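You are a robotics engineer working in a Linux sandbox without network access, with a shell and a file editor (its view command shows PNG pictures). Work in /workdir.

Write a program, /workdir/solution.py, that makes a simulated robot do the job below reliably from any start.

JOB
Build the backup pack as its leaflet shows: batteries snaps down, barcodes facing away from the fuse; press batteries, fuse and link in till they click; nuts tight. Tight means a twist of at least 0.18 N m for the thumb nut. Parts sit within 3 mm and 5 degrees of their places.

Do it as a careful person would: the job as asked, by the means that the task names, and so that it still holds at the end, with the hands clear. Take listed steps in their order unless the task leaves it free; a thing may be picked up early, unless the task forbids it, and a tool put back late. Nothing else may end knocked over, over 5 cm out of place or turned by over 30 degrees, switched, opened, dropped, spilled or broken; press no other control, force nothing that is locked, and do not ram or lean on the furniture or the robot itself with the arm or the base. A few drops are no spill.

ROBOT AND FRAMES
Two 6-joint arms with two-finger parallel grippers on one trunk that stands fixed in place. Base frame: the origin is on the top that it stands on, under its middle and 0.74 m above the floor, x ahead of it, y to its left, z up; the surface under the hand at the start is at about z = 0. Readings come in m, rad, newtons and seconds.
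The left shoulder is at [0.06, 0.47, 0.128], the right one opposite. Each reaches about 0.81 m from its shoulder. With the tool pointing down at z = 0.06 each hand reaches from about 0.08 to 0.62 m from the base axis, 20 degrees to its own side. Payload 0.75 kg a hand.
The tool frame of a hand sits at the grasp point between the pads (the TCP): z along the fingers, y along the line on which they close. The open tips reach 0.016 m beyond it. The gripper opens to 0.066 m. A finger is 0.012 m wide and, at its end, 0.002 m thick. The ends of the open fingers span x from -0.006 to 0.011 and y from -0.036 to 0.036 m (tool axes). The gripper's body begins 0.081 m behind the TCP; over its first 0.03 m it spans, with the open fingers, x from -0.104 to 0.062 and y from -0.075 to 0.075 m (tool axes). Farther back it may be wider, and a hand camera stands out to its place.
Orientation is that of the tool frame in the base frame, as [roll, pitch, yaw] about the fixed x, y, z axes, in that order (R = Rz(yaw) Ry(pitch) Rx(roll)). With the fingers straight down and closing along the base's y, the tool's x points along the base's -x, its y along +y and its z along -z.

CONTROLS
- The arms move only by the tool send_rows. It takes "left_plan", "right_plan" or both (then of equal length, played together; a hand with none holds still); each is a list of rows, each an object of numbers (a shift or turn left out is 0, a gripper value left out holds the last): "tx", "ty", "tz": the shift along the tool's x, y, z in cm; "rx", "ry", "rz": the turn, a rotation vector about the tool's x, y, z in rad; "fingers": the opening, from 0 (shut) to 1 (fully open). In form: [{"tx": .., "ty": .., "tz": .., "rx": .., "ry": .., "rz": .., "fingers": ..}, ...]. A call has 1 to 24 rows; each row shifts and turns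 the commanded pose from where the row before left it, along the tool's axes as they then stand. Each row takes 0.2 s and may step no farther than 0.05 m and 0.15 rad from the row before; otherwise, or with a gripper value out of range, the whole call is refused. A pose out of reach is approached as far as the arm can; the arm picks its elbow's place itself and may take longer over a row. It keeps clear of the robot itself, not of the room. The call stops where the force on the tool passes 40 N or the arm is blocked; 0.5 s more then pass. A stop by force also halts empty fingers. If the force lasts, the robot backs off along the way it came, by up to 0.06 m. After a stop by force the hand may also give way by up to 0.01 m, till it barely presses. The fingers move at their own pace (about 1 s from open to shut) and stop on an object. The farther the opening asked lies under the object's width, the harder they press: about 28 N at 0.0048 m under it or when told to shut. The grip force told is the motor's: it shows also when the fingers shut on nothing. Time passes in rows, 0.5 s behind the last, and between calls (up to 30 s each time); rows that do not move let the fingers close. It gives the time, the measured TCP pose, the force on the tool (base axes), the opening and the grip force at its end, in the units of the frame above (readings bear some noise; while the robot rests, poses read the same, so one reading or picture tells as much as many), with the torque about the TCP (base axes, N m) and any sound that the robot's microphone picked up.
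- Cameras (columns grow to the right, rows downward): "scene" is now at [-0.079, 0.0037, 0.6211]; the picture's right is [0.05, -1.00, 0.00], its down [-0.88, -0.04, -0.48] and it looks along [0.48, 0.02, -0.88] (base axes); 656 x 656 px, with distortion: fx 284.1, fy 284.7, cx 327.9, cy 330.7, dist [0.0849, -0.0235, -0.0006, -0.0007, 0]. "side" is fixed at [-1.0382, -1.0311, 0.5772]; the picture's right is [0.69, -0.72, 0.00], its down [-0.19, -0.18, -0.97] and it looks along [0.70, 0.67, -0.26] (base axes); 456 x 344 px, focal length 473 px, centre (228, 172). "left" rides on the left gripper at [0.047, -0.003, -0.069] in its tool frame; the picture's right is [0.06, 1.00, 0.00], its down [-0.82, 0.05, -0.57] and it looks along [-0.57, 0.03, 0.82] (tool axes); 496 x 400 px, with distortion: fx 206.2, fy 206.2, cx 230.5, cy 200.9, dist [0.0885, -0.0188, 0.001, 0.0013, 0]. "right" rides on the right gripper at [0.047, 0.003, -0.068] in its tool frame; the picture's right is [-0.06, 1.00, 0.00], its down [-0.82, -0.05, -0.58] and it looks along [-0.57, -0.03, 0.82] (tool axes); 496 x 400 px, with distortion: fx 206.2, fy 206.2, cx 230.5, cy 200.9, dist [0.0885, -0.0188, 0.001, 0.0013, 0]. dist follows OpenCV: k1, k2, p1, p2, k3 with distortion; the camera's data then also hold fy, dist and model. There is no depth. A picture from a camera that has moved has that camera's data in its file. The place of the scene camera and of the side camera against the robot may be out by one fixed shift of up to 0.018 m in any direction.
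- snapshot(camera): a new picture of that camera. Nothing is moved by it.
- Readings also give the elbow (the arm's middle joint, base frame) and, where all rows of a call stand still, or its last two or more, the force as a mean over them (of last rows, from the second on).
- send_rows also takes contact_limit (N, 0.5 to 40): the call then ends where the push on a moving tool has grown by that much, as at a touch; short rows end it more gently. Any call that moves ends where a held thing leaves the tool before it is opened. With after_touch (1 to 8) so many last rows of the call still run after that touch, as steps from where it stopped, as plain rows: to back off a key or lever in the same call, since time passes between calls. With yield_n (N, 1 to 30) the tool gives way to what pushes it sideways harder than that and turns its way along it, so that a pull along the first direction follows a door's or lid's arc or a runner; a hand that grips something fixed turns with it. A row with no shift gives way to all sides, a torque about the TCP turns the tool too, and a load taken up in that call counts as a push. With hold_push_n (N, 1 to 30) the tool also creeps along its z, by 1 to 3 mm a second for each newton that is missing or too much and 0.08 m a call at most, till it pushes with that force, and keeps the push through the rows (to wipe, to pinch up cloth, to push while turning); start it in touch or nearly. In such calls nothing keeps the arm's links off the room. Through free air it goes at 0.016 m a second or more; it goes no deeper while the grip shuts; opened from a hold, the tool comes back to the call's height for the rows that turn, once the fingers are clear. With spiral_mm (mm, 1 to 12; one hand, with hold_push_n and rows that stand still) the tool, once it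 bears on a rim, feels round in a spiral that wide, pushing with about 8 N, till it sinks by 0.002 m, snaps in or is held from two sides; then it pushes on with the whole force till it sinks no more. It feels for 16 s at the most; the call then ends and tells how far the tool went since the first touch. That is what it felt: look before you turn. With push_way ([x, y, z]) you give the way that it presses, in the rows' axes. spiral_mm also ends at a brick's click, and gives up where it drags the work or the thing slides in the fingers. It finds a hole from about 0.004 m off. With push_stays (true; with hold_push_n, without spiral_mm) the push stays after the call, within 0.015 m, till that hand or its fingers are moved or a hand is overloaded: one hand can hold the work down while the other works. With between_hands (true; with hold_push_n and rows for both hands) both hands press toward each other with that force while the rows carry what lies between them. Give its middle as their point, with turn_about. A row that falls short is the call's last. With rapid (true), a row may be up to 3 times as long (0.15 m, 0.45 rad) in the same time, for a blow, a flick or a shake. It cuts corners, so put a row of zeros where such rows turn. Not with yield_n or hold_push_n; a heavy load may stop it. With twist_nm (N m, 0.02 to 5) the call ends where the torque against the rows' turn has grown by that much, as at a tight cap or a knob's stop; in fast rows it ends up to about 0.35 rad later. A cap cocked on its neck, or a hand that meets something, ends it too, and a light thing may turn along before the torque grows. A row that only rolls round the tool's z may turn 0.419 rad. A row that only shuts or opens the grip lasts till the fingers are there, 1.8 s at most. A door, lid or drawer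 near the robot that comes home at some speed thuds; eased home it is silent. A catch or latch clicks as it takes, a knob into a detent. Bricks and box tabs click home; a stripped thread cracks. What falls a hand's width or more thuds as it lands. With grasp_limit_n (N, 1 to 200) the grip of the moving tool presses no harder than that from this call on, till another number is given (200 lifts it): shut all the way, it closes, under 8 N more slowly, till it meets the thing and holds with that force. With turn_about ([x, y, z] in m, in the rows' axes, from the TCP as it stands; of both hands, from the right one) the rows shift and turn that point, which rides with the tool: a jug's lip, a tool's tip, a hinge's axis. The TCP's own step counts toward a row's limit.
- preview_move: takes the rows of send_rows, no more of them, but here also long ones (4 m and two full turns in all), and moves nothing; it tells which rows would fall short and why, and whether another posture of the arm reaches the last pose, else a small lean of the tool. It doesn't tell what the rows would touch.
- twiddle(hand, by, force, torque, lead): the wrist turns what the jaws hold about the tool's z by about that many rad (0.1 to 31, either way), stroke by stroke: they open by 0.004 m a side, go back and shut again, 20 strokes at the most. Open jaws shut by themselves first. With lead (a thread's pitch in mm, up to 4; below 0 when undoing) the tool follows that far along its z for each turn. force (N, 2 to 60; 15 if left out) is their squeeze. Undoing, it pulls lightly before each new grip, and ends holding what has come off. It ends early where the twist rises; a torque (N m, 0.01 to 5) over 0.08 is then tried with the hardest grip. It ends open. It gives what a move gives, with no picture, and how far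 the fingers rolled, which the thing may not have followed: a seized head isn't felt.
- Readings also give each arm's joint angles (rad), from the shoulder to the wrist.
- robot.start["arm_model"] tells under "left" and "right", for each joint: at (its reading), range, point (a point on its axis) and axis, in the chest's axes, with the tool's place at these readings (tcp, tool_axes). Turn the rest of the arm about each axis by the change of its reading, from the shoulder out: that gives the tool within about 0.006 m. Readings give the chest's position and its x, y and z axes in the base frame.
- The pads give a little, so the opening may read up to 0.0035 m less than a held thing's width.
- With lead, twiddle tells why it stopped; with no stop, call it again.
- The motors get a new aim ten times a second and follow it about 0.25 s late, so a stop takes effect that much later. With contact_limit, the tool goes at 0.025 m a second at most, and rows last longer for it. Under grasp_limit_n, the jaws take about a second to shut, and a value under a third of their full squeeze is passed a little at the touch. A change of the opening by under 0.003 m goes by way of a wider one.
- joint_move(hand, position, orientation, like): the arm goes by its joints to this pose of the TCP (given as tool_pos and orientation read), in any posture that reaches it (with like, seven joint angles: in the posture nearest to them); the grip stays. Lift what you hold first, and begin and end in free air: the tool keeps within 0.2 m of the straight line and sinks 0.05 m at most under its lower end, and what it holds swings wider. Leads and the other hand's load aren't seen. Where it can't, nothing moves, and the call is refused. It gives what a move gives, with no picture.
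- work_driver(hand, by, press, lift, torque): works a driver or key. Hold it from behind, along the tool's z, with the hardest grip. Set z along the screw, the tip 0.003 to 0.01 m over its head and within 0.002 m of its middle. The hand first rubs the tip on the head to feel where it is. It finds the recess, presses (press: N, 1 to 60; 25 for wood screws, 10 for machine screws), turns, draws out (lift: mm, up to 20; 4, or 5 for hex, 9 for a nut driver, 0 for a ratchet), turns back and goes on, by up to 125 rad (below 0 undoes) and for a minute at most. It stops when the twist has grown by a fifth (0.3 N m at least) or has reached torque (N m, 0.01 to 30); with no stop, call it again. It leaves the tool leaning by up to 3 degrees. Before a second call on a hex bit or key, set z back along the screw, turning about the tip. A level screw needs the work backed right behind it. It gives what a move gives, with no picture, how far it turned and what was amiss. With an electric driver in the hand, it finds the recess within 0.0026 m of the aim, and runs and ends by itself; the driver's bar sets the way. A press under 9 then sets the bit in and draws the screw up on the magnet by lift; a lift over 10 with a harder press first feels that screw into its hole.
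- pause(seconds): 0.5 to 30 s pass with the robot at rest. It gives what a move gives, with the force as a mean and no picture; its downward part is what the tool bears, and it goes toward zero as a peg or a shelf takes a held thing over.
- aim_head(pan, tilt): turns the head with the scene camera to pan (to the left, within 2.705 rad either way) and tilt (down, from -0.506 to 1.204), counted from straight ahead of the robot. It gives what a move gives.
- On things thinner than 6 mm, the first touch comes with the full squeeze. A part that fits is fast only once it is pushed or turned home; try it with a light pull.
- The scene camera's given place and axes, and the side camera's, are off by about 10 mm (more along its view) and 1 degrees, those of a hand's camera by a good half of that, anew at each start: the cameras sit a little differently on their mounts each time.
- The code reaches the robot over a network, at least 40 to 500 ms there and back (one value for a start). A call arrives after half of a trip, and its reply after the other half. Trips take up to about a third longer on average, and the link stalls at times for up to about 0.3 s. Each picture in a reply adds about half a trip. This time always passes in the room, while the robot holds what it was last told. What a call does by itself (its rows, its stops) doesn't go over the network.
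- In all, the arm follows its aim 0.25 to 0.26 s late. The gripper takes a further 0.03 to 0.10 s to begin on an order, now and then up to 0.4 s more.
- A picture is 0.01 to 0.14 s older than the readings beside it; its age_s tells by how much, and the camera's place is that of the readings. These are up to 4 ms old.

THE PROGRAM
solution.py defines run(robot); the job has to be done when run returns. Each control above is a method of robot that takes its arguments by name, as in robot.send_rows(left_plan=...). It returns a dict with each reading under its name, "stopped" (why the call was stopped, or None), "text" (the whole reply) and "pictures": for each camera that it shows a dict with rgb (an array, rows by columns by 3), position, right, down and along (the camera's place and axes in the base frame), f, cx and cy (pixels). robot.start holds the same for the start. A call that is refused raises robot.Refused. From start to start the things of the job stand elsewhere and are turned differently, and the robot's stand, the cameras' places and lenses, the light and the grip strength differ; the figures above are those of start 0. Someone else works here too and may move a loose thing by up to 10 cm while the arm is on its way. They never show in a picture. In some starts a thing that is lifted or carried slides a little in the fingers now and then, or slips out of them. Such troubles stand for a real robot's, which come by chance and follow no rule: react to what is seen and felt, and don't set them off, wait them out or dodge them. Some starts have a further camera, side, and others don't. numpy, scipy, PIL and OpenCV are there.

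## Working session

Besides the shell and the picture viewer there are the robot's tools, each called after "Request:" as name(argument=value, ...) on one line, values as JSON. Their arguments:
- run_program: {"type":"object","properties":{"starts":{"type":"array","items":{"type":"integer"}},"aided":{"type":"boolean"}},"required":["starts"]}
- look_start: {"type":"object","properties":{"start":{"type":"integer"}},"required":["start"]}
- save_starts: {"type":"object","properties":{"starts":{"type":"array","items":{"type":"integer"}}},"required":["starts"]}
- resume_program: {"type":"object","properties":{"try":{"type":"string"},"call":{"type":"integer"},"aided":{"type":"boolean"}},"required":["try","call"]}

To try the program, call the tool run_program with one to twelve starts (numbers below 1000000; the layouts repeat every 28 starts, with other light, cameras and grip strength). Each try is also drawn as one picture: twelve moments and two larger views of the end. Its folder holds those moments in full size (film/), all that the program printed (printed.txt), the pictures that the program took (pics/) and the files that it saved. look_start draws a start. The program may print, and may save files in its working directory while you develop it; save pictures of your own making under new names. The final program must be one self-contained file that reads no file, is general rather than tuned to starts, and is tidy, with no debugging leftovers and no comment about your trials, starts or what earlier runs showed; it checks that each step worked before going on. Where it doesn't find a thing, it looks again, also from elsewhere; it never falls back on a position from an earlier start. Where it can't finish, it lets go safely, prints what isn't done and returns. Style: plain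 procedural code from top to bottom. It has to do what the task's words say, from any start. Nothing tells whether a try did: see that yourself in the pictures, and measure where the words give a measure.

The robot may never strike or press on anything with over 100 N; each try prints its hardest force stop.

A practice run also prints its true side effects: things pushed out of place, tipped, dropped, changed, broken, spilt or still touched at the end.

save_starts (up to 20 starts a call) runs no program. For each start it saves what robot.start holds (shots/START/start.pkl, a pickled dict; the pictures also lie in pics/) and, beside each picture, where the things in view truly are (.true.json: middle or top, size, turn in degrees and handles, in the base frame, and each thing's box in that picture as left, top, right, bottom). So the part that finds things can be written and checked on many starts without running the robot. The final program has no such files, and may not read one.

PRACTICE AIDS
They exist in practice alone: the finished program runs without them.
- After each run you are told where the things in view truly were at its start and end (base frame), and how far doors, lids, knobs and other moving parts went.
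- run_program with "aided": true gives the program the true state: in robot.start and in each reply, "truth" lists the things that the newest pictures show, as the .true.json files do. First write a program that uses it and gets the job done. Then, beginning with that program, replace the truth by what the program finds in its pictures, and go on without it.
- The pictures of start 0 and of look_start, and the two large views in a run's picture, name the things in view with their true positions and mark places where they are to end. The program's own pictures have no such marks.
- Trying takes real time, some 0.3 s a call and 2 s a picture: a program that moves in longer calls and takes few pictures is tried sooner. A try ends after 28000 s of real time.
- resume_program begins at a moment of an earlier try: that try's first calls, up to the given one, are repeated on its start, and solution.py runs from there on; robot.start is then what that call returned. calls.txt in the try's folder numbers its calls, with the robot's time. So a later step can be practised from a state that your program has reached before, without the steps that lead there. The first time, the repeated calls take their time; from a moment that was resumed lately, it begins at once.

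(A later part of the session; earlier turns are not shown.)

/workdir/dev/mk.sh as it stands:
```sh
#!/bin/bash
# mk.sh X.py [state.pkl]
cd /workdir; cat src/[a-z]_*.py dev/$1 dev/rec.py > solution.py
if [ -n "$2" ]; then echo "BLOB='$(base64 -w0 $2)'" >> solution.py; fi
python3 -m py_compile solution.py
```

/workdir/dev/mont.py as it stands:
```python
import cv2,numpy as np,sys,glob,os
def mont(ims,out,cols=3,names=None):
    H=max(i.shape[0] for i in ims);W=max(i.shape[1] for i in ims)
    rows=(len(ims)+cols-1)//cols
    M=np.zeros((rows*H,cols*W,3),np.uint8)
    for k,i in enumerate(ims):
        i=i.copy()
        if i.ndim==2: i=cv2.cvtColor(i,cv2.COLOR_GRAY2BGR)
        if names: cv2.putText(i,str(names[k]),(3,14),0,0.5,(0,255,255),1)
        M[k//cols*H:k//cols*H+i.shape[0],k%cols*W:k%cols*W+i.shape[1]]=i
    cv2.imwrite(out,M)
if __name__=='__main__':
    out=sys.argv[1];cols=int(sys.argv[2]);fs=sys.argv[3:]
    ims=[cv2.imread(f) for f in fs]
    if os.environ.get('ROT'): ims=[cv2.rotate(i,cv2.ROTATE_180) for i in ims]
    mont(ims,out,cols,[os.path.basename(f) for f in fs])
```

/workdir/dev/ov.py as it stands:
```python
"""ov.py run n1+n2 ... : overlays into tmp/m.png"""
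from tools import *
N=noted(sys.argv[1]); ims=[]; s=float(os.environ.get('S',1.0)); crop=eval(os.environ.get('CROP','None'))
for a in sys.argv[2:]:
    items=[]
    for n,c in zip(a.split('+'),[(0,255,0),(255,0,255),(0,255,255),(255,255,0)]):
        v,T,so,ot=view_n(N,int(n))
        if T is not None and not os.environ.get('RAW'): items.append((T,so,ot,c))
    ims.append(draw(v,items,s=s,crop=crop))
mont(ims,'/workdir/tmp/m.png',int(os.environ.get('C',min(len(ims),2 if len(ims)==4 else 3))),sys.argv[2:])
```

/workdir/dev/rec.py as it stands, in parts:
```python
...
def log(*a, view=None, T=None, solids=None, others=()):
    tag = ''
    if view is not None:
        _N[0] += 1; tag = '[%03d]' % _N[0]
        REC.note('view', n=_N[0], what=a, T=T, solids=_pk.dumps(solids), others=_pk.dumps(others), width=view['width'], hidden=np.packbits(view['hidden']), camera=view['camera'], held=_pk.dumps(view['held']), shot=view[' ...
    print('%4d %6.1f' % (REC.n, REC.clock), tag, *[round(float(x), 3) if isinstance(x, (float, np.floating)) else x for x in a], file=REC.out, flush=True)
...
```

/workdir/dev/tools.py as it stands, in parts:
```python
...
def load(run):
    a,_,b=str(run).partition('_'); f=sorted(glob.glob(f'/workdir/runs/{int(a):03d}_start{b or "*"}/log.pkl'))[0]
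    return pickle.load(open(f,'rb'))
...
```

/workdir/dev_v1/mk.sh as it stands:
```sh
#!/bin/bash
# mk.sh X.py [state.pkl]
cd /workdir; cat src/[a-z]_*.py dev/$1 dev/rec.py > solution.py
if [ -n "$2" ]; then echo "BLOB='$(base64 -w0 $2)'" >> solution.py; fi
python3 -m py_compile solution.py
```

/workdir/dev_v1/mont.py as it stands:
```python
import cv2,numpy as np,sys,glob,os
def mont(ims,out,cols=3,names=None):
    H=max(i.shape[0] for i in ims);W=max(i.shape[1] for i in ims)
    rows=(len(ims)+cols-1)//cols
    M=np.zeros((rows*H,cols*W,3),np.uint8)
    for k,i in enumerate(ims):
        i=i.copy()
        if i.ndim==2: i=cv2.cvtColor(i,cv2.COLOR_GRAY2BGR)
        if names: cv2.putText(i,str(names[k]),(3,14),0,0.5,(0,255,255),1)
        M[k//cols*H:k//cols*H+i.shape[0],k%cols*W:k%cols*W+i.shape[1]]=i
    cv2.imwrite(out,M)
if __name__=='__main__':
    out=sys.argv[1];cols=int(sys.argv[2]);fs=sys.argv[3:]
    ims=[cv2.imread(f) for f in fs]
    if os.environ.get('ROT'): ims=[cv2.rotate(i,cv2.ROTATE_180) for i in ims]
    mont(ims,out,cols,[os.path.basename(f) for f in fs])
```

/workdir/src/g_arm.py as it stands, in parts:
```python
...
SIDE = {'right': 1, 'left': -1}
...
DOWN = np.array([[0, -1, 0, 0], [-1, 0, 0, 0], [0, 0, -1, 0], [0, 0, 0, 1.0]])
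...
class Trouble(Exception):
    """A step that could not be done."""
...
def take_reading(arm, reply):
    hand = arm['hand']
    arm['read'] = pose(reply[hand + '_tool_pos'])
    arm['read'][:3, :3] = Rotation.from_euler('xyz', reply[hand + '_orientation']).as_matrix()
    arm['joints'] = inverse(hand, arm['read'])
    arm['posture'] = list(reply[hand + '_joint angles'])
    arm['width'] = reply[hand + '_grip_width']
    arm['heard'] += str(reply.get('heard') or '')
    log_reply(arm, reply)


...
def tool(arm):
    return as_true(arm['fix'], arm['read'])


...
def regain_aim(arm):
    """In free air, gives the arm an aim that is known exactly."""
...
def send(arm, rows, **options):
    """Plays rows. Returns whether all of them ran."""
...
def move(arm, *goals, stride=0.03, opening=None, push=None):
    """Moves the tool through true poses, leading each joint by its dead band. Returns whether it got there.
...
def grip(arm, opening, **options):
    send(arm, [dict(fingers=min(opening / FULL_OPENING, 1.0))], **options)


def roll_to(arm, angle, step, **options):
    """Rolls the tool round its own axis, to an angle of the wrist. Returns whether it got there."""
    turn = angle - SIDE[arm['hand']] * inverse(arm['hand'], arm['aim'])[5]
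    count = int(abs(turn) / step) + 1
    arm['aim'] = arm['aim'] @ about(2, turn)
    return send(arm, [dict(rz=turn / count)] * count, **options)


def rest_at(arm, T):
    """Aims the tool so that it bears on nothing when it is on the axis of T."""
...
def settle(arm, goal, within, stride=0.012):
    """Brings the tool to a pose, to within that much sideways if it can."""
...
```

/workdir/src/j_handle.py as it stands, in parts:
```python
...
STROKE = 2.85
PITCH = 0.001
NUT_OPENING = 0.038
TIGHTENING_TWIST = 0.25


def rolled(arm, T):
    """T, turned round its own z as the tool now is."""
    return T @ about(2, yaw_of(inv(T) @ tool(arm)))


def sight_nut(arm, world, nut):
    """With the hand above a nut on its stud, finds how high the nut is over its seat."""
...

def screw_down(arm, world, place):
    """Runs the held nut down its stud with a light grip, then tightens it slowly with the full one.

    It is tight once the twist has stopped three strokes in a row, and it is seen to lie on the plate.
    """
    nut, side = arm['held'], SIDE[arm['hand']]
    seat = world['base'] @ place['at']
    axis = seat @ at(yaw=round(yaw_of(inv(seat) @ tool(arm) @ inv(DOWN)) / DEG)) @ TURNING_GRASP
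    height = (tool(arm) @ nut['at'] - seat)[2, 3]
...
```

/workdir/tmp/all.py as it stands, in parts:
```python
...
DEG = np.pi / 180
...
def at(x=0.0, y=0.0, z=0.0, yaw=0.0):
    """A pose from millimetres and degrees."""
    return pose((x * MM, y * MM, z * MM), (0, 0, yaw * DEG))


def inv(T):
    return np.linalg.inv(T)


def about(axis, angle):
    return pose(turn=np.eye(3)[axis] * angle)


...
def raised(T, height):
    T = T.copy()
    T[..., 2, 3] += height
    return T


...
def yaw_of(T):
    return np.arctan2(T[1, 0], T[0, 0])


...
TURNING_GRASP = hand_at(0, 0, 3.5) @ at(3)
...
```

```bash
cd /workdir; python3 - <<'EOF'
def sub(p,a,b,n=1):
    s=open(p).read(); assert s.count(a)>=1,(p,a); open(p,'w').write(s.replace(a,b))
sub('src/g_arm.py',"""    arm['width'] = reply[hand + '_grip_width']
""","""    arm['width'] = reply[hand + '_grip_width']
    arm['twist'] = reply[hand + '_moment'][2]
""")
sub('src/j_handle.py','TIGHTENING_TWIST = 0.25\n','TIGHT = 0.18\nWRIST_FRICTION = 0.08\n')
p='src/j_handle.py'; s=open(p).read()
a=s.index('def screw_down')
s=s[:a]+'''def tighten(arm):
    """Twists the gripped nut on in small steps, to about twice what is asked. Returns the twist that it holds."""
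    twists = [0.0, 0.0]
    while len(twists) < 18 and np.mean(twists[-3:]) < 1.7 * TIGHT and twists[-1] < 2.5 * TIGHT:
        arm['aim'] = arm['aim'] @ about(2, 0.025)
        send(arm, [dict(rz=0.025), {}, {}, {}])
        twists.append(arm['twist'] - WRIST_FRICTION)
    log('tightened', np.array(twists), arm['width'] * 1000)
    return np.mean(twists[-3:])


def screw_down(arm, world, place):
    """Runs the held nut down its stud with a light grip, slowly at the end, and tightens it."""
    nut, side = arm['held'], SIDE[arm['hand']]
    seat = world['base'] @ place['at']
    axis = seat @ at(yaw=round(yaw_of(inv(seat) @ tool(arm) @ inv(DOWN)) / DEG)) @ TURNING_GRASP
    height = (tool(arm) @ nut['at'] - seat)[2, 3]
    arm['held'], snug = None, False
    rest_at(arm, tool(arm))
    for stroke in range(20):
        nut.update(on='base', at=raised(place['at'], height))
        nearly = height < 0.0019
        grip(arm, 0, grasp_limit_n=200 if nearly else 10)
        gripped, begin = arm['width'] > 0.022, side * arm['joints'][5]
        tight = gripped and snug and tighten(arm) > TIGHT
        free = gripped and not snug and roll_to(arm, STROKE, *((0.1, 0.25) if nearly else (0.41, 0.12)))
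        height = max(height - PITCH * (side * arm['joints'][5] - begin) / (2 * np.pi), 0)
        log('stroke', free, side * arm['joints'][5] - begin, height * 1000, (tool(arm) - axis)[:3, 3] * 1000, arm['width'] * 1000, arm['twist'])
        grip(arm, NUT_OPENING, grasp_limit_n=200)
        if not free or not arm['aim known'] or stroke == 1:
            move(arm, raised(rolled(arm, axis), height + 0.022), stride=0.01, push=0)
            regain_aim(arm)
            move(arm, raised(axis, height + 0.02), stride=0.01)
            nut['at'] = raised(place['at'], height)
            height = max(sight_nut(arm, world, nut), 0)
            if tight and height < 0.0015:
                return
            snug = gripped and not free and not snug and height < 0.0015
            settle(arm, raised(axis, height + 0.013), 0.0015, stride=0.006)
        if not snug or side * arm['joints'][5] > STROKE - 0.5:
            roll_to(arm, 0 if snug else -STROKE, 0.41)
        move(arm, raised(rolled(arm, axis), height - 0.001), stride=0.006, push=0)
        rest_at(arm, raised(axis, height - 0.001))
    raise Trouble('the nut is not tight')
'''
open(p,'w').write(s)
sub('src/g_arm.py','''def roll_to(arm, angle, step, **options):
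    """Rolls the tool round its own axis, to an angle of the wrist. Returns whether it got there."""''','''def roll_to(arm, angle, step, twist=None):
    """Rolls the tool round its own axis, to an angle of the wrist or till a twist. Returns whether it got there."""''')
sub('src/g_arm.py',"return send(arm, [dict(rz=turn / count)] * count, **options)","return send(arm, [dict(rz=turn / count)] * count, **(dict(twist_nm=twist) if twist else {}))")
EOF
dev/mk.sh none.py; echo ok
```

```text
ok
```

Request:
run_program(starts=[26,20,12,11], aided=true)

```text
start 26: the program ran to its end; ended at 2046 s after 1312 calls; force stops 0; side effects: none; picture: runs/027_start26/film.png
truly, at the start (base frame, m): backup pack base middle [0.163, 0.036, 0.043], turned -94.0 degrees; clamp plate middle [0.145, -0.237, 0.028], turned -92.0 degrees; backup battery middle [0.186, 0.364, 0.032], turned -85.0 degrees; backup battery middle [0.192, 0.305, 0.032], turned 95.0 degrees; backup battery middle [0.197, 0.245, 0.032], turned -85.0 degrees; backup battery middle [0.132, 0.359, 0.032], turned 95.0 degrees; backup battery middle [0.137, 0.3, 0.032], turned -85.0 degrees; backup battery middle [0.142, 0.24, 0.032], turned -85.0 degrees; thumb nut middle [0.078, -0.265, 0.016], turned 88.0 degrees; thumb nut middle [0.077, -0.312, 0.016], turned 88.0 degrees; fuse carrier middle [0.082, -0.165, 0.025], turned -92.0 degrees; link plug middle [0.08, -0.217, 0.027], turned 88.0 degrees; teal t-shirt middle [0.365, -0.481, 0.011], its own corners (two of the hem, then the upper outer ends) [[0.485, -0.457, 0.013], [0.483, -0.522, 0.009], [0.397, -0.551, 0.009], [0.398, -0.408, 0.011]], the middle of its top edge [0.49, -0.478, 0.008], 28% lying open; box leaflet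 middle [0.621, -0.412, 0.133], turned -90.0 degrees; yellow t-shirt middle [0.315, 0.519, 0.011], its own corners (two of the hem, then the upper outer ends) [[0.435, 0.543, 0.013], [0.433, 0.478, 0.009], [0.347, 0.449, 0.009], [0.348, 0.592, 0.011]], the middle of its top edge [0.44, 0.522, 0.008], 27% lying open; battery board middle [0.157, 0.301, 0.011], turned -85.0 degrees
truly, at the end (base frame, m): backup pack base middle [0.163, 0.037, 0.043], turned -94.0 degrees; clamp plate middle [0.183, 0.035, 0.081], turned -94.0 degrees; backup battery middle [0.207, 0.078, 0.045], turned -94.0 degrees; backup battery middle [0.204, 0.034, 0.045], turned -94.0 degrees; backup battery middle [0.201, -0.009, 0.045], turned -94.0 degrees; backup battery middle [0.165, 0.081, 0.045], turned -95.0 degrees; backup battery middle [0.162, 0.037, 0.045], turned -94.0 degrees; backup battery middle [0.159, -0.007, 0.046], turned -93.0 degrees; thumb nut middle [0.178, -0.046, 0.082], turned -36.0 degrees; thumb nut middle [0.188, 0.118, 0.082], turned 113.0 degrees; fuse carrier middle [0.117, 0.08, 0.038], turned -93.0 degrees; link plug middle [0.111, 0.001, 0.04], turned 87.0 degrees; battery board middle [0.156, 0.302, 0.011], turned -85.0 degrees; clamp board middle [0.111, -0.236, 0.009], turned -92.0 degrees; yellow t-shirt middle [0.315, 0.519, 0.011], its own corners (two of the hem, then the upper outer ends) [[0.435, 0.543, 0.013], [0.433, 0.478, 0.009], [0.347, 0.449, 0.009], [0.348, 0.592, 0.011]], the middle of its top edge [0.44, 0.522, 0.008], 27% lying open; teal t-shirt middle [0.365, -0.481, 0.011], its own corners (two of the hem, then the upper outer ends) [[0.485, -0.457, 0.013], [0.483, -0.522, 0.009], [0.397, -0.551, 0.009], [0.398, -0.408, 0.011]],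 the middle of its top edge [0.49, -0.478, 0.008], 28% lying open
the battery has slipped out of the fingers
the nut is not tight
the nut is not tight
The backup pack is built.

start 20: the program ran to its end; ended at 835 s after 424 calls; force stops 0; side effects: none; picture: runs/027_start20/film.png
truly, at the start (base frame, m): backup pack base middle [0.15, 0.049, 0.043], turned -98.0 degrees; clamp plate middle [0.167, -0.241, 0.028], turned -88.0 degrees; backup battery middle [0.194, 0.366, 0.032], turned -92.0 degrees; backup battery middle [0.192, 0.306, 0.032], turned 88.0 degrees; backup battery middle [0.189, 0.246, 0.032], turned -92.0 degrees; backup battery middle [0.139, 0.368, 0.032], turned 88.0 degrees; backup battery middle [0.137, 0.308, 0.032], turned -92.0 degrees; backup battery middle [0.134, 0.248, 0.032], turned -92.0 degrees; thumb nut middle [0.103, -0.273, 0.016], turned 92.0 degrees; thumb nut middle [0.104, -0.32, 0.016], turned 92.0 degrees; fuse carrier middle [0.1, -0.173, 0.025], turned -88.0 degrees; link plug middle [0.101, -0.225, 0.027], turned 92.0 degrees; teal t-shirt middle [0.365, -0.481, 0.011], its own corners (two of the hem, then the upper outer ends) [[0.485, -0.457, 0.013], [0.483, -0.522, 0.009], [0.397, -0.551, 0.009], [0.398, -0.408, 0.011]], the middle of its top edge [0.49, -0.478, 0.008], 28% lying open; yellow t-shirt middle [0.315, 0.519, 0.011], its own corners (two of the hem, then the upper outer ends) [[0.435, 0.543, 0.013], [0.433, 0.478, 0.009], [0.347, 0.449, 0.009], [0.348, 0.592, 0.011]], the middle of its top edge [0.44, 0.522, 0.008], 27% lying open; box leaflet middle [0.621, -0.412, 0.133], turned -90.0 degrees; battery board middle [0.157, 0.308, 0.011], turned -92.0 degrees
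truly, at the end (base frame, m): backup pack base middle [0.15, 0.049, 0.043], turned -98.0 degrees; clamp plate middle [0.17, 0.047, 0.081], turned -98.0 degrees; backup battery middle [0.197, 0.086, 0.045], turned -98.0 degrees; backup battery middle [0.191, 0.043, 0.045], turned -98.0 degrees; backup battery middle [0.185, -0.001, 0.045], turned -98.0 degrees; backup battery middle [0.155, 0.092, 0.046], turned -98.0 degrees; backup battery middle [0.149, 0.049, 0.045], turned -98.0 degrees; backup battery middle [0.143, 0.005, 0.045], turned -97.0 degrees; thumb nut middle [0.158, -0.035, 0.082], turned -40.0 degrees; thumb nut middle [0.181, 0.127, 0.082], turned -176.0 degrees; fuse carrier middle [0.107, 0.095, 0.038], turned -98.0 degrees; link plug middle [0.096, 0.016, 0.039], turned 82.0 degrees; battery board middle [0.157, 0.308, 0.011], turned -92.0 degrees; clamp board middle [0.134, -0.242, 0.009], turned -88.0 degrees; yellow t-shirt middle [0.315, 0.519, 0.011], its own corners (two of the hem, then the upper outer ends) [[0.435, 0.543, 0.013], [0.433, 0.478, 0.009], [0.347, 0.449, 0.009], [0.348, 0.592, 0.011]], the middle of its top edge [0.44, 0.522, 0.008], 27% lying open; teal t-shirt middle [0.365, -0.481, 0.011], its own corners (two of the hem, then the upper outer ends) [[0.485, -0.457, 0.013], [0.483, -0.522, 0.009], [0.397, -0.551, 0.009], [0.398, -0.408, 0.011]], the middle of its top edge [0.49, -0.478, 0.008], 28% lying open
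the battery has slipped out of the fingers
the left hand can't get to its place by the table
The backup pack is built.

start 12: the program ran to its end; ended at 801 s after 312 calls; force stops 0; side effects: none; picture: runs/027_start12/film.png
truly, at the start (base frame, m): backup pack base middle [0.171, 0.019, 0.043], turned -89.0 degrees; clamp plate middle [0.154, -0.23, 0.028], turned -86.0 degrees; backup battery middle [0.191, 0.365, 0.032], turned -89.0 degrees; backup battery middle [0.191, 0.305, 0.032], turned 91.0 degrees; backup battery middle [0.192, 0.245, 0.032], turned -89.0 degrees; backup battery middle [0.136, 0.364, 0.032], turned 91.0 degrees; backup battery middle [0.136, 0.304, 0.032], turned -89.0 degrees; backup battery middle [0.137, 0.244, 0.032], turned -89.0 degrees; thumb nut middle [0.091, -0.265, 0.016], turned 94.0 degrees; thumb nut middle [0.095, -0.312, 0.016], turned 94.0 degrees; fuse carrier middle [0.084, -0.165, 0.025], turned -86.0 degrees; link plug middle [0.088, -0.217, 0.027], turned 94.0 degrees; teal t-shirt middle [0.365, -0.481, 0.011], its own corners (two of the hem, then the upper outer ends) [[0.485, -0.457, 0.013], [0.483, -0.522, 0.009], [0.397, -0.551, 0.009], [0.398, -0.408, 0.011]], the middle of its top edge [0.49, -0.478, 0.008], 28% lying open; box leaflet middle [0.621, -0.412, 0.133], turned -90.0 degrees; battery board middle [0.156, 0.305, 0.011], turned -89.0 degrees; yellow t-shirt middle [0.315, 0.519, 0.011], its own corners (two of the hem, then the upper outer ends) [[0.435, 0.543, 0.013], [0.433, 0.478, 0.009], [0.347, 0.449, 0.009], [0.348, 0.592, 0.011]], the middle of its top edge [0.44, 0.522, 0.008], 27% lying open
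truly, at the end (base frame, m): backup pack base middle [0.171, 0.019, 0.043], turned -89.0 degrees; clamp plate middle [0.155, -0.228, 0.028], turned -85.0 degrees; backup battery middle [0.212, 0.064, 0.045], turned -89.0 degrees; backup battery middle [0.212, 0.02, 0.045], turned -89.0 degrees; backup battery middle [0.213, -0.023, 0.045], turned -90.0 degrees; backup battery middle [0.17, 0.063, 0.046], turned -89.0 degrees; backup battery middle [0.17, 0.019, 0.045], turned -88.0 degrees; backup battery middle [0.171, -0.025, 0.045], turned -89.0 degrees; thumb nut middle [0.091, -0.265, 0.016], turned 94.0 degrees; thumb nut middle [0.095, -0.312, 0.016], turned 94.0 degrees; fuse carrier middle [0.084, -0.165, 0.025], turned -86.0 degrees; link plug middle [0.088, -0.217, 0.027], turned 94.0 degrees; battery board middle [0.156, 0.305, 0.011], turned -89.0 degrees; clamp board middle [0.121, -0.232, 0.009], turned -86.0 degrees; teal t-shirt middle [0.365, -0.481, 0.011], its own corners (two of the hem, then the upper outer ends) [[0.485, -0.457, 0.013], [0.483, -0.522, 0.009], [0.397, -0.551, 0.009], [0.398, -0.408, 0.011]], the middle of its top edge [0.49, -0.478, 0.008], 28% lying open; yellow t-shirt middle [0.315, 0.519, 0.011], its own corners (two of the hem, then the upper outer ends) [[0.435, 0.543, 0.013], [0.433, 0.478, 0.009], [0.347, 0.449, 0.009], [0.348, 0.592, 0.011]], the middle of its top edge [0.44, 0.522, 0.008], 27% lying open
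the plate has slipped out of the fingers
the right hand can't get to its place by the table
the plate lies where neither hand can take it
the plate lies where neither hand can take it
the plate lies where neither hand can take it
the plate lies where neither hand can take it
the plate lies where neither hand can take it
the plate lies where neither hand can take it
the plate lies where neither hand can take it
the plate lies where neither hand can take it
the plate lies where neither hand can take it
the plate lies where neither hand can take it
the plate lies where neither hand can take it
the plate lies where neither hand can take it
the plate lies where neither hand can take it
the plate lies where neither hand can take it
the plate lies where neither hand can take it
Not done: clamp plate, thumb nut, thumb nut, fuse, link

start 11: the program ran to its end; ended at 2462 s after 1424 calls; force stops 0; side effects: none; picture: runs/027_start11/film.png
truly, at the start (base frame, m): backup pack base middle [0.165, 0.055, 0.043], turned -93.0 degrees; clamp plate middle [0.172, -0.235, 0.028], turned -90.0 degrees; backup battery middle [0.184, 0.366, 0.032], turned -85.0 degrees; backup battery middle [0.19, 0.306, 0.032], turned 95.0 degrees; backup battery middle [0.195, 0.247, 0.032], turned -85.0 degrees; backup battery middle [0.129, 0.361, 0.032], turned 95.0 degrees; backup battery middle [0.135, 0.301, 0.032], turned -85.0 degrees; backup battery middle [0.141, 0.242, 0.032], turned -85.0 degrees; thumb nut middle [0.107, -0.266, 0.016], turned 90.0 degrees; thumb nut middle [0.108, -0.313, 0.016], turned 90.0 degrees; fuse carrier middle [0.106, -0.166, 0.025], turned -90.0 degrees; link plug middle [0.107, -0.218, 0.027], turned 90.0 degrees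; teal t-shirt middle [0.365, -0.481, 0.011], its own corners (two of the hem, then the upper outer ends) [[0.485, -0.457, 0.013], [0.483, -0.522, 0.009], [0.397, -0.551, 0.009], [0.398, -0.408, 0.011]], the middle of its top edge [0.49, -0.478, 0.008], 28% lying open; yellow t-shirt middle [0.315, 0.519, 0.011], its own corners (two of the hem, then the upper outer ends) [[0.435, 0.543, 0.013], [0.433, 0.478, 0.009], [0.347, 0.449, 0.009], [0.348, 0.592, 0.011]], the middle of its top edge [0.44, 0.522, 0.008], 27% lying open; box leaflet middle [0.621, -0.412, 0.133], turned -90.0 degrees; battery board middle [0.155, 0.303, 0.011], turned -85.0 degrees
truly, at the end (base frame, m): backup pack base middle [0.165, 0.056, 0.043], turned -93.0 degrees; clamp plate middle [0.186, 0.055, 0.081], turned -93.0 degrees; backup battery middle [0.209, 0.097, 0.045], turned -93.0 degrees; backup battery middle [0.206, 0.053, 0.045], turned -94.0 degrees; backup battery middle [0.167, 0.099, 0.045], turned -93.0 degrees; backup battery middle [0.164, 0.056, 0.045], turned -93.0 degrees; backup battery middle [0.162, 0.012, 0.045], turned -93.0 degrees; thumb nut middle [0.18, -0.028, 0.082], turned -75.0 degrees; thumb nut middle [0.19, 0.136, 0.082], turned 144.0 degrees; fuse carrier middle [0.119, 0.098, 0.038], turned -93.0 degrees; link plug middle [0.114, 0.019, 0.04], turned 87.0 degrees; battery board middle [0.155, 0.303, 0.011], turned -85.0 degrees; clamp board middle [0.139, -0.236, 0.009], turned -90.0 degrees; teal t-shirt middle [0.365, -0.481, 0.011], its own corners (two of the hem, then the upper outer ends) [[0.485, -0.457, 0.013], [0.483, -0.522, 0.009], [0.397, -0.551, 0.009], [0.398, -0.408, 0.011]], the middle of its top edge [0.49, -0.478, 0.008], 28%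 lying open; yellow t-shirt middle [0.315, 0.519, 0.011], its own corners (two of the hem, then the upper outer ends) [[0.435, 0.543, 0.013], [0.433, 0.478, 0.009], [0.347, 0.449, 0.009], [0.348, 0.592, 0.011]], the middle of its top edge [0.44, 0.522, 0.008], 27% lying open; backup pack leaflet middle [0.387, 0.027, 0.133], turned -96.0 degrees
the nut is not tight
the nut is not tight
The backup pack is built.
```

```bash
cd /workdir; for s in 26 11 20; do echo == $s; grep -E "tightened" runs/027_start$s/log.txt | cut -c1-170 | head -7;  grep -c tightened runs/027_start$s/log.txt; done; grep -E "stroke|tightened|nut at" runs/027_start11/log.txt | cut -c1-150 | sed -n 8,26p
```

```text
== 26
 278  471.6  tightened [0.   0.   0.13 0.07 0.13 0.18 0.19 0.2  0.25 0.22 0.2  0.19 0.19 0.17 0.18 0.16 0.19 0.14] 25.1
 315  525.7  tightened [ 0.    0.   -0.06 -0.12 -0.07  0.    0.08  0.14  0.21  0.25  0.19  0.28  0.24  0.24  0.29  0.26  0.23  0.2 ] 25.2
 428  737.8  tightened [ 0.    0.   -0.17  0.01 -0.03 -0.09 -0.09 -0.06  0.    0.02  0.03  0.09  0.09  0.1   0.11  0.18  0.14  0.21] 24.4
 464  786.7  tightened [ 0.    0.    0.08  0.04 -0.01 -0.03 -0.17 -0.08 -0.03 -0.08 -0.05 -0.09 -0.05  0.04  0.06  0.09  0.13  0.19] 24.2
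 500  835.4  tightened [ 0.    0.    0.05  0.08  0.07  0.03  0.03 -0.15 -0.08 -0.01 -0.06 -0.13 -0.04  0.    0.01  0.08  0.11  0.18] 24.1
 536  884.3  tightened [ 0.    0.    0.08  0.04  0.08  0.03  0.03 -0.04 -0.15 -0.12 -0.07 -0.1  -0.09  0.01 -0.01  0.08  0.11  0.16] 24.4
 572  932.9  tightened [ 0.    0.    0.1   0.06  0.07  0.05  0.03 -0.09 -0.12  0.01 -0.12 -0.08 -0.1  -0.04 -0.01  0.04  0.08  0.14] 24.0
25
== 11
 260  511.0  tightened [ 0.    0.    0.05  0.02  0.02 -0.02  0.01 -0.07 -0.12 -0.13 -0.09 -0.1  -0.08 -0.06 -0.02  0.04  0.04  0.04] 24.4
 297  574.3  tightened [ 0.    0.    0.07  0.09  0.04  0.06  0.04  0.02 -0.03 -0.03 -0.01 -0.15 -0.11 -0.09 -0.1  -0.06 -0.02  0.05] 24.2
 334  637.9  tightened [ 0.    0.    0.07  0.12  0.04  0.04  0.02  0.04 -0.02 -0.02 -0.03 -0.16 -0.13 -0.14 -0.06 -0.05 -0.09 -0.03] 24.2
 371  702.0  tightened [ 0.    0.    0.07  0.11  0.06  0.05  0.06  0.03  0.   -0.02  0.    0.   -0.01 -0.02 -0.2  -0.1  -0.13 -0.07] 24.4
 408  765.1  tightened [ 0.    0.    0.21  0.12  0.11  0.09  0.06  0.11  0.05  0.03 -0.01  0.    0.04 -0.16 -0.11 -0.07 -0.11 -0.09] 24.8
 445  828.7  tightened [ 0.    0.    0.14  0.15  0.18  0.12  0.14  0.11  0.07  0.13  0.11  0.06  0.05 -0.03 -0.04  0.01  0.01 -0.01] 23.7
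 499  924.9  tightened [ 0.    0.    0.14  0.15  0.14  0.1   0.13  0.11  0.14 -0.03  0.04  0.2   0.24  0.06 -0.02  0.    0.01  0.03] 23.8
29
== 20
 262  512.1  tightened [0.   0.   0.1  0.16 0.17 0.21 0.26 0.18 0.25 0.27 0.21 0.23 0.25 0.25 0.19 0.26 0.2  0.22] 25.0
 381  754.0  tightened [0.   0.   0.1  0.14 0.11 0.17 0.25 0.23 0.26 0.29 0.28 0.27 0.32 0.38] 24.7
2
 228  451.7  stroke True 5.688 0 [ 0.71  0.61 -0.78] 24.3 0.07
 235  472.3  stroke False 4.236 0 [-4.19  0.91 -0.78] 24.5 -0.31
 240  477.6  nut at [82.06 20.06 74.53] TRUE [0.181, -0.027, 0.082] yaw -46.0 tilt 0 foot 75
 260  511.0  tightened [ 0.    0.    0.05  0.02  0.02 -0.02  0.01 -0.07 -0.12 -0.13 -0.09 -0.1  -0.08 -0.06 -0.02  0.04  0.04  0.04] 24.4
 260  511.0  stroke False 0.387 0 [-0.97  0.61 -1.31] 24.4 0.12
 265  517.0  nut at [82.06 20.06 74.52] TRUE [0.181, -0.027, 0.082] yaw -46.0 tilt 0 foot 75
 271  528.3  stroke False 0.253 0 [ 3.55  2.25 -0.51] 25.4 -0.24
 277  541.0  nut at [82.03 20.02 74.66] TRUE [0.181, -0.027, 0.082] yaw -49.0 tilt 0 foot 75
 297  574.3  tightened [ 0.    0.    0.07  0.09  0.04  0.06  0.04  0.02 -0.03 -0.03 -0.01 -0.15 -0.11 -0.09 -0.1  -0.06 -0.02  0.05] 24.2
 297  574.3  stroke False 0.394 0 [-0.12  0.51 -1.08] 24.2 0.13
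 302  580.1  nut at [82.03 20.   74.77] TRUE [0.181, -0.027, 0.082] yaw -48.0 tilt 0 foot 75
 308  592.2  stroke False 0.366 0 [ 5.27  2.67 -0.15] 24.7 -0.38
 314  604.4  nut at [82.03 20.02 74.71] TRUE [0.181, -0.027, 0.082] yaw -51.0 tilt 0 foot 75
 334  637.9  tightened [ 0.    0.    0.07  0.12  0.04  0.04  0.02  0.04 -0.02 -0.02 -0.03 -0.16 -0.13 -0.14 -0.06 -0.05 -0.09 -0.03] 24.2
 334  637.9  stroke False 0.397 0 [-0.81  0.96 -0.28] 24.2 0.05
 339  643.9  nut at [82.03 20.   74.76] TRUE [0.181, -0.027, 0.082] yaw -51.0 tilt 0 foot 75
 345  656.3  stroke False 0.327 0 [ 3.42  1.99 -0.63] 25.3 0.04
 351  668.4  nut at [82.02 20.   74.68] TRUE [0.181, -0.027, 0.082] yaw -51.0 tilt 0 foot 75
 371  702.0  tightened [ 0.    0.    0.07  0.11  0.06  0.05  0.06  0.03  0.   -0.02  0.    0.   -0.01 -0.02 -0.2  -0.1  -0.13 -0.07] 24.4
```

```bash
cd /workdir; awk '/CHECKPOINT step6/{f=1} f' runs/027_start12/log.txt | cut -c1-260 | head -36; echo; grep -B6 -A16 TROUBLE runs/027_start20/log.txt | cut -c1-240
```

```text
 136  242.1  CHECKPOINT step6 cpu 26
 136  242.1  plan plate right total 4.828 first 4.828 base SEAT [ 0. 20. 70.] w 59.6 66.0 tip [0. 0. 9.] lean 0.0 0.0
 139  249.8 [071] sight parts board 0.844 348 [-0.25  2.91  0.49  0.65  0.39 -0.49] unlike 0.081
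 139  249.8 [072] part plate 0.973 286 0.973 [ 0.   -0.04  0.02  0.04 -0.15 -0.02]
 140  252.0  settle [ 0.12 -1.04 -0.21 -0.03  0.27 -0.25]
 141  253.6  at grasp [-0.9   0.27  0.09 -0.03  0.15 -0.2 ] [0.4 0.  1.1]
 142  255.3  gripped 59.4 [-0.99  0.16  0.19  0.09 -0.08 -0.03] [0.3 0.8 8.1]
 143  256.9  TROUBLE the plate has slipped out of the fingers
 144  257.9   > send_rows ['stopped in row 1 (right hand): the held thing left the tool; the commanded pose is now the measured one']
 148  262.9 [073] stand base 0.853 [174.5   31.39  -2.75] -88.226
 148  262.9 [074] stand battery board 0.99 [156.11 315.78  -4.29] -88.728
 148  262.9 [075] stand parts board 0.696 [ 127.16 -223.     -1.84] -85.089
 148  262.9 [076] stand leaflet 0.78 [299.74  41.28   4.88] -90.43
 148  262.9 [077] spots [array([316.,  67.,  25.]), array([310.,  34.,  25.]), array([219.,  79.,  25.]), array([221.,  34.,  25.]), array([222., -11.,  25.]), array([177., -14.,  25.]), array([ 163., -218.,   25.]), array([96.,  3., 25.]), array([  93., -249.
 151  273.9 [078] sight parts board 0.552 141 [ 1.1  -0.46 -0.34 -0.08  0.45  0.53] unlike 0.344
 153  279.1 [079] sight parts board 0.529 139 [-1.17 -0.66 -0.32  0.04  0.19 -0.2 ] unlike 0.225
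 155  285.0 [080] sight parts board 0.611 189 [-0.59  0.92  0.14  0.23  0.21 -0.04] unlike 0.03
 157  290.5 [081] sight parts board 0.558 161 [-0.23 -0.79  0.28 -0.27 -0.19 -0.07] unlike 0.16
 157  290.5 [082] locate plate 4 [(0.97, 0.97, 179), (0.97, 0.97, 179), (0.97, 0.97, 179), (0.42, 0.42, 5), (0.42, 0.42, 5), (0.42, 0.42, 4)]
 157  290.5  FOUND plate parts board [ 161.12 -216.82   10.69] [-0.01  0.   -1.  ] TRUE [0.155, -0.228, 0.028] yaw -85.0 tilt 0 foot 16
 157  290.5  TROUBLE the plate lies where neither hand can take it
 159  298.3 [083] stand base 0.852 [174.43  31.4   -2.57] -88.235
 159  298.3 [084] stand battery board 0.99 [156.08 315.74  -4.23] -88.73
 159  298.3 [085] stand parts board 0.696 [ 127.03 -222.87   -1.52] -85.065
 159  298.3 [086] stand leaflet 0.779 [299.74  41.26   4.88] -90.426
 159  298.3 [087] spots [array([318.,  67.,  25.]), array([310.,  34.,  25.]), array([219.,  79.,  25.]), array([221.,  34.,  25.]), array([222., -11.,  25.]), array([177., -14.,  25.]), array([ 163., -218.,   25.]), array([96., -7., 25.]), array([  94., -249.
 162  308.7 [088] sight parts board 0.539 136 [-0.06  0.02 -0.05 -0.02 -0.03 -0.07] unlike 0.006
 164  314.0 [089] sight parts board 0.523 138 [ 0.21  0.1  -0.01  0.03 -0.1   0.01] unlike 0.004
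 166  320.0 [090] sight parts board 0.607 188 [ 0.34  0.11 -0.04  0.15  0.03 -0.07] unlike 0.004
 168  325.4 [091] sight parts board 0.558 162 [-0.26  0.19  0.17 -0.01  0.05  0.07] unlike 0.003
 168  325.4 [092] locate plate 4 [(0.94, 0.94, 179), (0.94, 0.94, 179), (0.94, 0.94, 179), (0.42, 0.42, 2), (0.42, 0.42, 2), (0.42, 0.42, 3)]
 168  325.4  FOUND plate parts board [ 161.08 -216.86   10.47] [-0.01  0.   -1.  ] TRUE [0.155, -0.228, 0.028] yaw -85.0 tilt 0 foot 16
 168  325.4  TROUBLE the plate lies where neither hand can take it
 170  333.0 [093] stand base 0.851 [174.44  31.39  -2.65] -88.234
 170  333.0 [094] stand battery board 0.99 [156.14 315.79  -4.36] -88.725
 170  333.0 [095] stand parts board 0.694 [ 127.09 -222.95   -1.76] -85.067

  64  115.5 [033] sight battery board 0.794 313 [-0.2   0.9   0.23  0.35  0.15  0.37] unlike 0.078
  64  115.5 [034] part battery 0.978 50 0.885 [ 0.11 -0.03 -0.01  0.07  0.    0.11]
  64  115.5  barcode -0.374 [0.23 0.31] 0.743
  65  117.8  settle [0.57 0.31 0.54 0.04 0.02 0.33]
  66  119.2  at grasp [ 0.06 -0.07  0.09 -0.23  0.14  0.05] [ 0.  -0.3  1.3]
  67  120.4  gripped 24.9 [ 0.25 -0.38  0.29 -0.11  0.25 -0.07] [ 1.2 -0.3  4.3]
  68  122.0  TROUBLE the battery has slipped out of the fingers
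  69  123.1   > send_rows ['stopped in row 2 (left hand): the held thing left the tool; the commanded pose is now the measured one']
  73  127.8 [035] stand base 0.864 [149.09  54.7  -18.56] -97.801
  73  127.8 [036] stand battery board 0.923 [153.46 311.05 -15.48] -91.986
  73  127.8 [037] stand parts board 0.897 [ 132.83 -234.57  -13.19] -88.348
  73  127.8 [038] stand leaflet 0.789 [279.12  43.21 -11.3 ] -92.466
  73  127.8 [039] spots [array([185., 250.,  25.])]
  76  138.0 [040] sight battery board 0.759 198 [-0.11  0.52 -0.04 -0.03 -0.13  0.05] unlike 0.089
  78  141.9 [041] sight battery board 0.678 239 [-0.38  0.52  0.27 -0.14  0.05  0.09] unlike 0.145
  80  148.2 [042] sight battery board 0.788 309 [-1.18 -0.18  0.03 -0.25  0.1  -0.32] unlike 0.048
  82  153.0 [043] sight battery board 0.745 230 [ 0.14  0.03 -0.1  -0.15 -0.17 -0.02] unlike 0.2
  82  153.0 [044] locate battery 4 [(0.92, 0.86, 0), (0.92, 0.86, 0), (0.92, 0.86, 0), (0.89, 0.79, 0), (0.89, 0.79, 0), (0.89, 0.79, 0), (0.79, 0.4, 179), (0.79, 0.4, 179)]
  82  153.0  barcode 0.583 [-0.05  0.41] -0.119
  82  153.0  barcode -0.46 [0.31 0.35] 0.88
  82  153.0  FOUND battery battery board [180.39 242.25  32.37] [0.01 0.   1.  ] TRUE [0.19, 0.246, 0.032] yaw -92.0 tilt 0 foot 8
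  82  153.0  plan battery left total 5.388 first 5.388 base SEAT [44.  41.1 22. ] w 26.1 36.1 tip [ 0.  0. 37.] lean 0.48 0.0
  84  161.3 [045] sight battery board 0.76 298 [-0.12 -0.13 -0.03  0.14  0.01 -0.07] unlike 0.007
```

```bash
cd /workdir; grep -E "stroke False|nut at" runs/027_start11/log.txt | awk '/nut at/{print $(NF-4), $3=="nut"?$7:""; next} {printf "%s turn %s tw %s -> ", $1, $5, $NF}' | head -52 | paste - - ; grep -h "heard" runs/027_start*/log.txt | sed 's/.*heard/heard/' | cut -c1-40 | sort | uniq -c; cd dev; python3 - <<'EOF'
from tools import *
import glob
for f in sorted(glob.glob('/workdir/runs/0[12]*/log.pkl')):
    try: L=pickle.load(open(f,'rb'))
    except Exception: continue
    g=[r.get(h+'_grasp_force',0) for n,kw,r in L[1:] for h in('left','right') if isinstance(r,dict) and r.get(h+'_grip_width',0)>0.012]
    if g and np.percentile(g,97)>12: print(f.split('/')[3], round(float(np.percentile(g,97)),1), end=' | ')
EOF
```

```text
-66.0 79.33]	235 turn 4.236 tw -0.31 -> -46.0 74.53]
260 turn 0.387 tw 0.12 -> -46.0 74.52]	271 turn 0.253 tw -0.24 -> -49.0 74.66]
297 turn 0.394 tw 0.13 -> -48.0 74.77]	308 turn 0.366 tw -0.38 -> -51.0 74.71]
334 turn 0.397 tw 0.05 -> -51.0 74.76]	345 turn 0.327 tw 0.04 -> -51.0 74.68]
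371 turn 0.391 tw 0.01 -> -51.0 74.56]	382 turn 0.298 tw -0.07 -> -55.0 74.66]
408 turn 0.394 tw -0.01 -> -55.0 74.61]	419 turn 0.367 tw -0.05 -> -56.0 74.72]
445 turn 0.383 tw 0.07 -> -57.0 74.57]	456 turn 0.081 tw -0.05 -> -57.0 74.57]
474 turn 0.886 tw 0.02 -> -58.0 75.35]	499 turn 0.391 tw 0.11 -> -59.0 75.56]
510 turn 0.101 tw -0.07 -> -59.0 75.63]	535 turn 0.384 tw 0.06 -> -59.0 75.68]
546 turn 0.076 tw -0.11 -> -59.0 75.69]	571 turn 0.386 tw 0.09 -> -61.0 75.72]
582 turn 0.114 tw -0.02 -> -61.0 75.78]	607 turn 0.383 tw 0.12 -> -62.0 75.74]
618 turn 0.132 tw -0.03 -> -62.0 75.76]	643 turn 0.394 tw 0.03 -> -63.0 75.72]
654 turn 0.19 tw 0.0 -> -63.0 75.74]	679 turn 0.395 tw 0.13 -> -64.0 75.82]
690 turn 0.213 tw -0.04 -> -64.0 75.77]	715 turn 0.378 tw 0.2 -> -65.0 75.76]
726 turn 0.199 tw -0.03 -> -65.0 75.74]	751 turn 0.388 tw 0.14 -> -67.0 75.73]
762 turn 0.201 tw -0.08 -> -67.0 75.69]	787 turn 0.372 tw 0.33 -> -68.0 75.71]
798 turn 0.228 tw -0.11 -> -68.0 75.68]	823 turn 0.38 tw 0.26 -> -69.0 75.67]
840 turn 0.043 tw -0.03 -> -69.0 75.74]	865 turn 0.384 tw 0.18 -> -70.0 75.7
876 turn 0.306 tw -0.02 -> -70.0 75.71]	901 turn 0.387 tw 0.19 -> -71.0 75.66]
912 turn 0.318 tw -0.01 -> -71.0 75.66]	937 turn 0.387 tw 0.02 -> -72.0 75.7
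948 turn 0.34 tw 0.01 -> -72.0 75.68]	973 turn 0.385 tw 0.06 -> -72.0 75.71]
984 turn 0.327 tw 0.0 -> -72.0 75.72]	1009 turn 0.386 tw 0.06 -> -73.0 75.7
1020 turn 0.649 tw -0.12 -> -73.0 75.67]	1045 turn 0.379 tw 0.2 -> -73.0 75.68]
1056 turn 0.338 tw 0.0 -> -73.0 75.68]	1081 turn 0.385 tw -0.06 -> -74.0 75.67]
1092 turn 0.367 tw 0.04 -> -74.0 75.68]	1117 turn 0.383 tw 0.22 -> -74.0 75.76]
1128 turn 0.343 tw -0.03 -> -74.0 75.78]	1153 turn 0.379 tw 0.25 -> -75.0 75.77]
      1 heard: snap', 'stopped in row 3 (left ha
     29 heard: snap']
      1 heard: thud', 'stopped in row 10 (left h
013_start20 30.4 | 014_start4 24.5 | 015_start11 21.4 | 015_start4 24.3 | 016_start11 21.3 | 017_start11 21.2 | 018_start11 21.3 | 019_start11 21.1 | 020_start1 27.3 | 020_start12 28.3 | 020_start19 33.3 | 020_start2 33.3 | 020_start26 27.4 | 020_start27 28.4 | 020_start5 33.4 | 020_start7 25.4 | 021_start0 28.4 | 024_start0 28.4 | 024_start26 27.1 | 025_start0 28.2 | 025_start26 27.3 | 026_start0 28.2 | 027_start11 21.3 | 027_start12 28.2 | 027_start20 30.3 | 027_start26 27.3 | 
```

```bash
cd /workdir/dev; C=2 S=1.5 python3 ov.py 27_12 78 79 80 82
```

```text
(no output)
```

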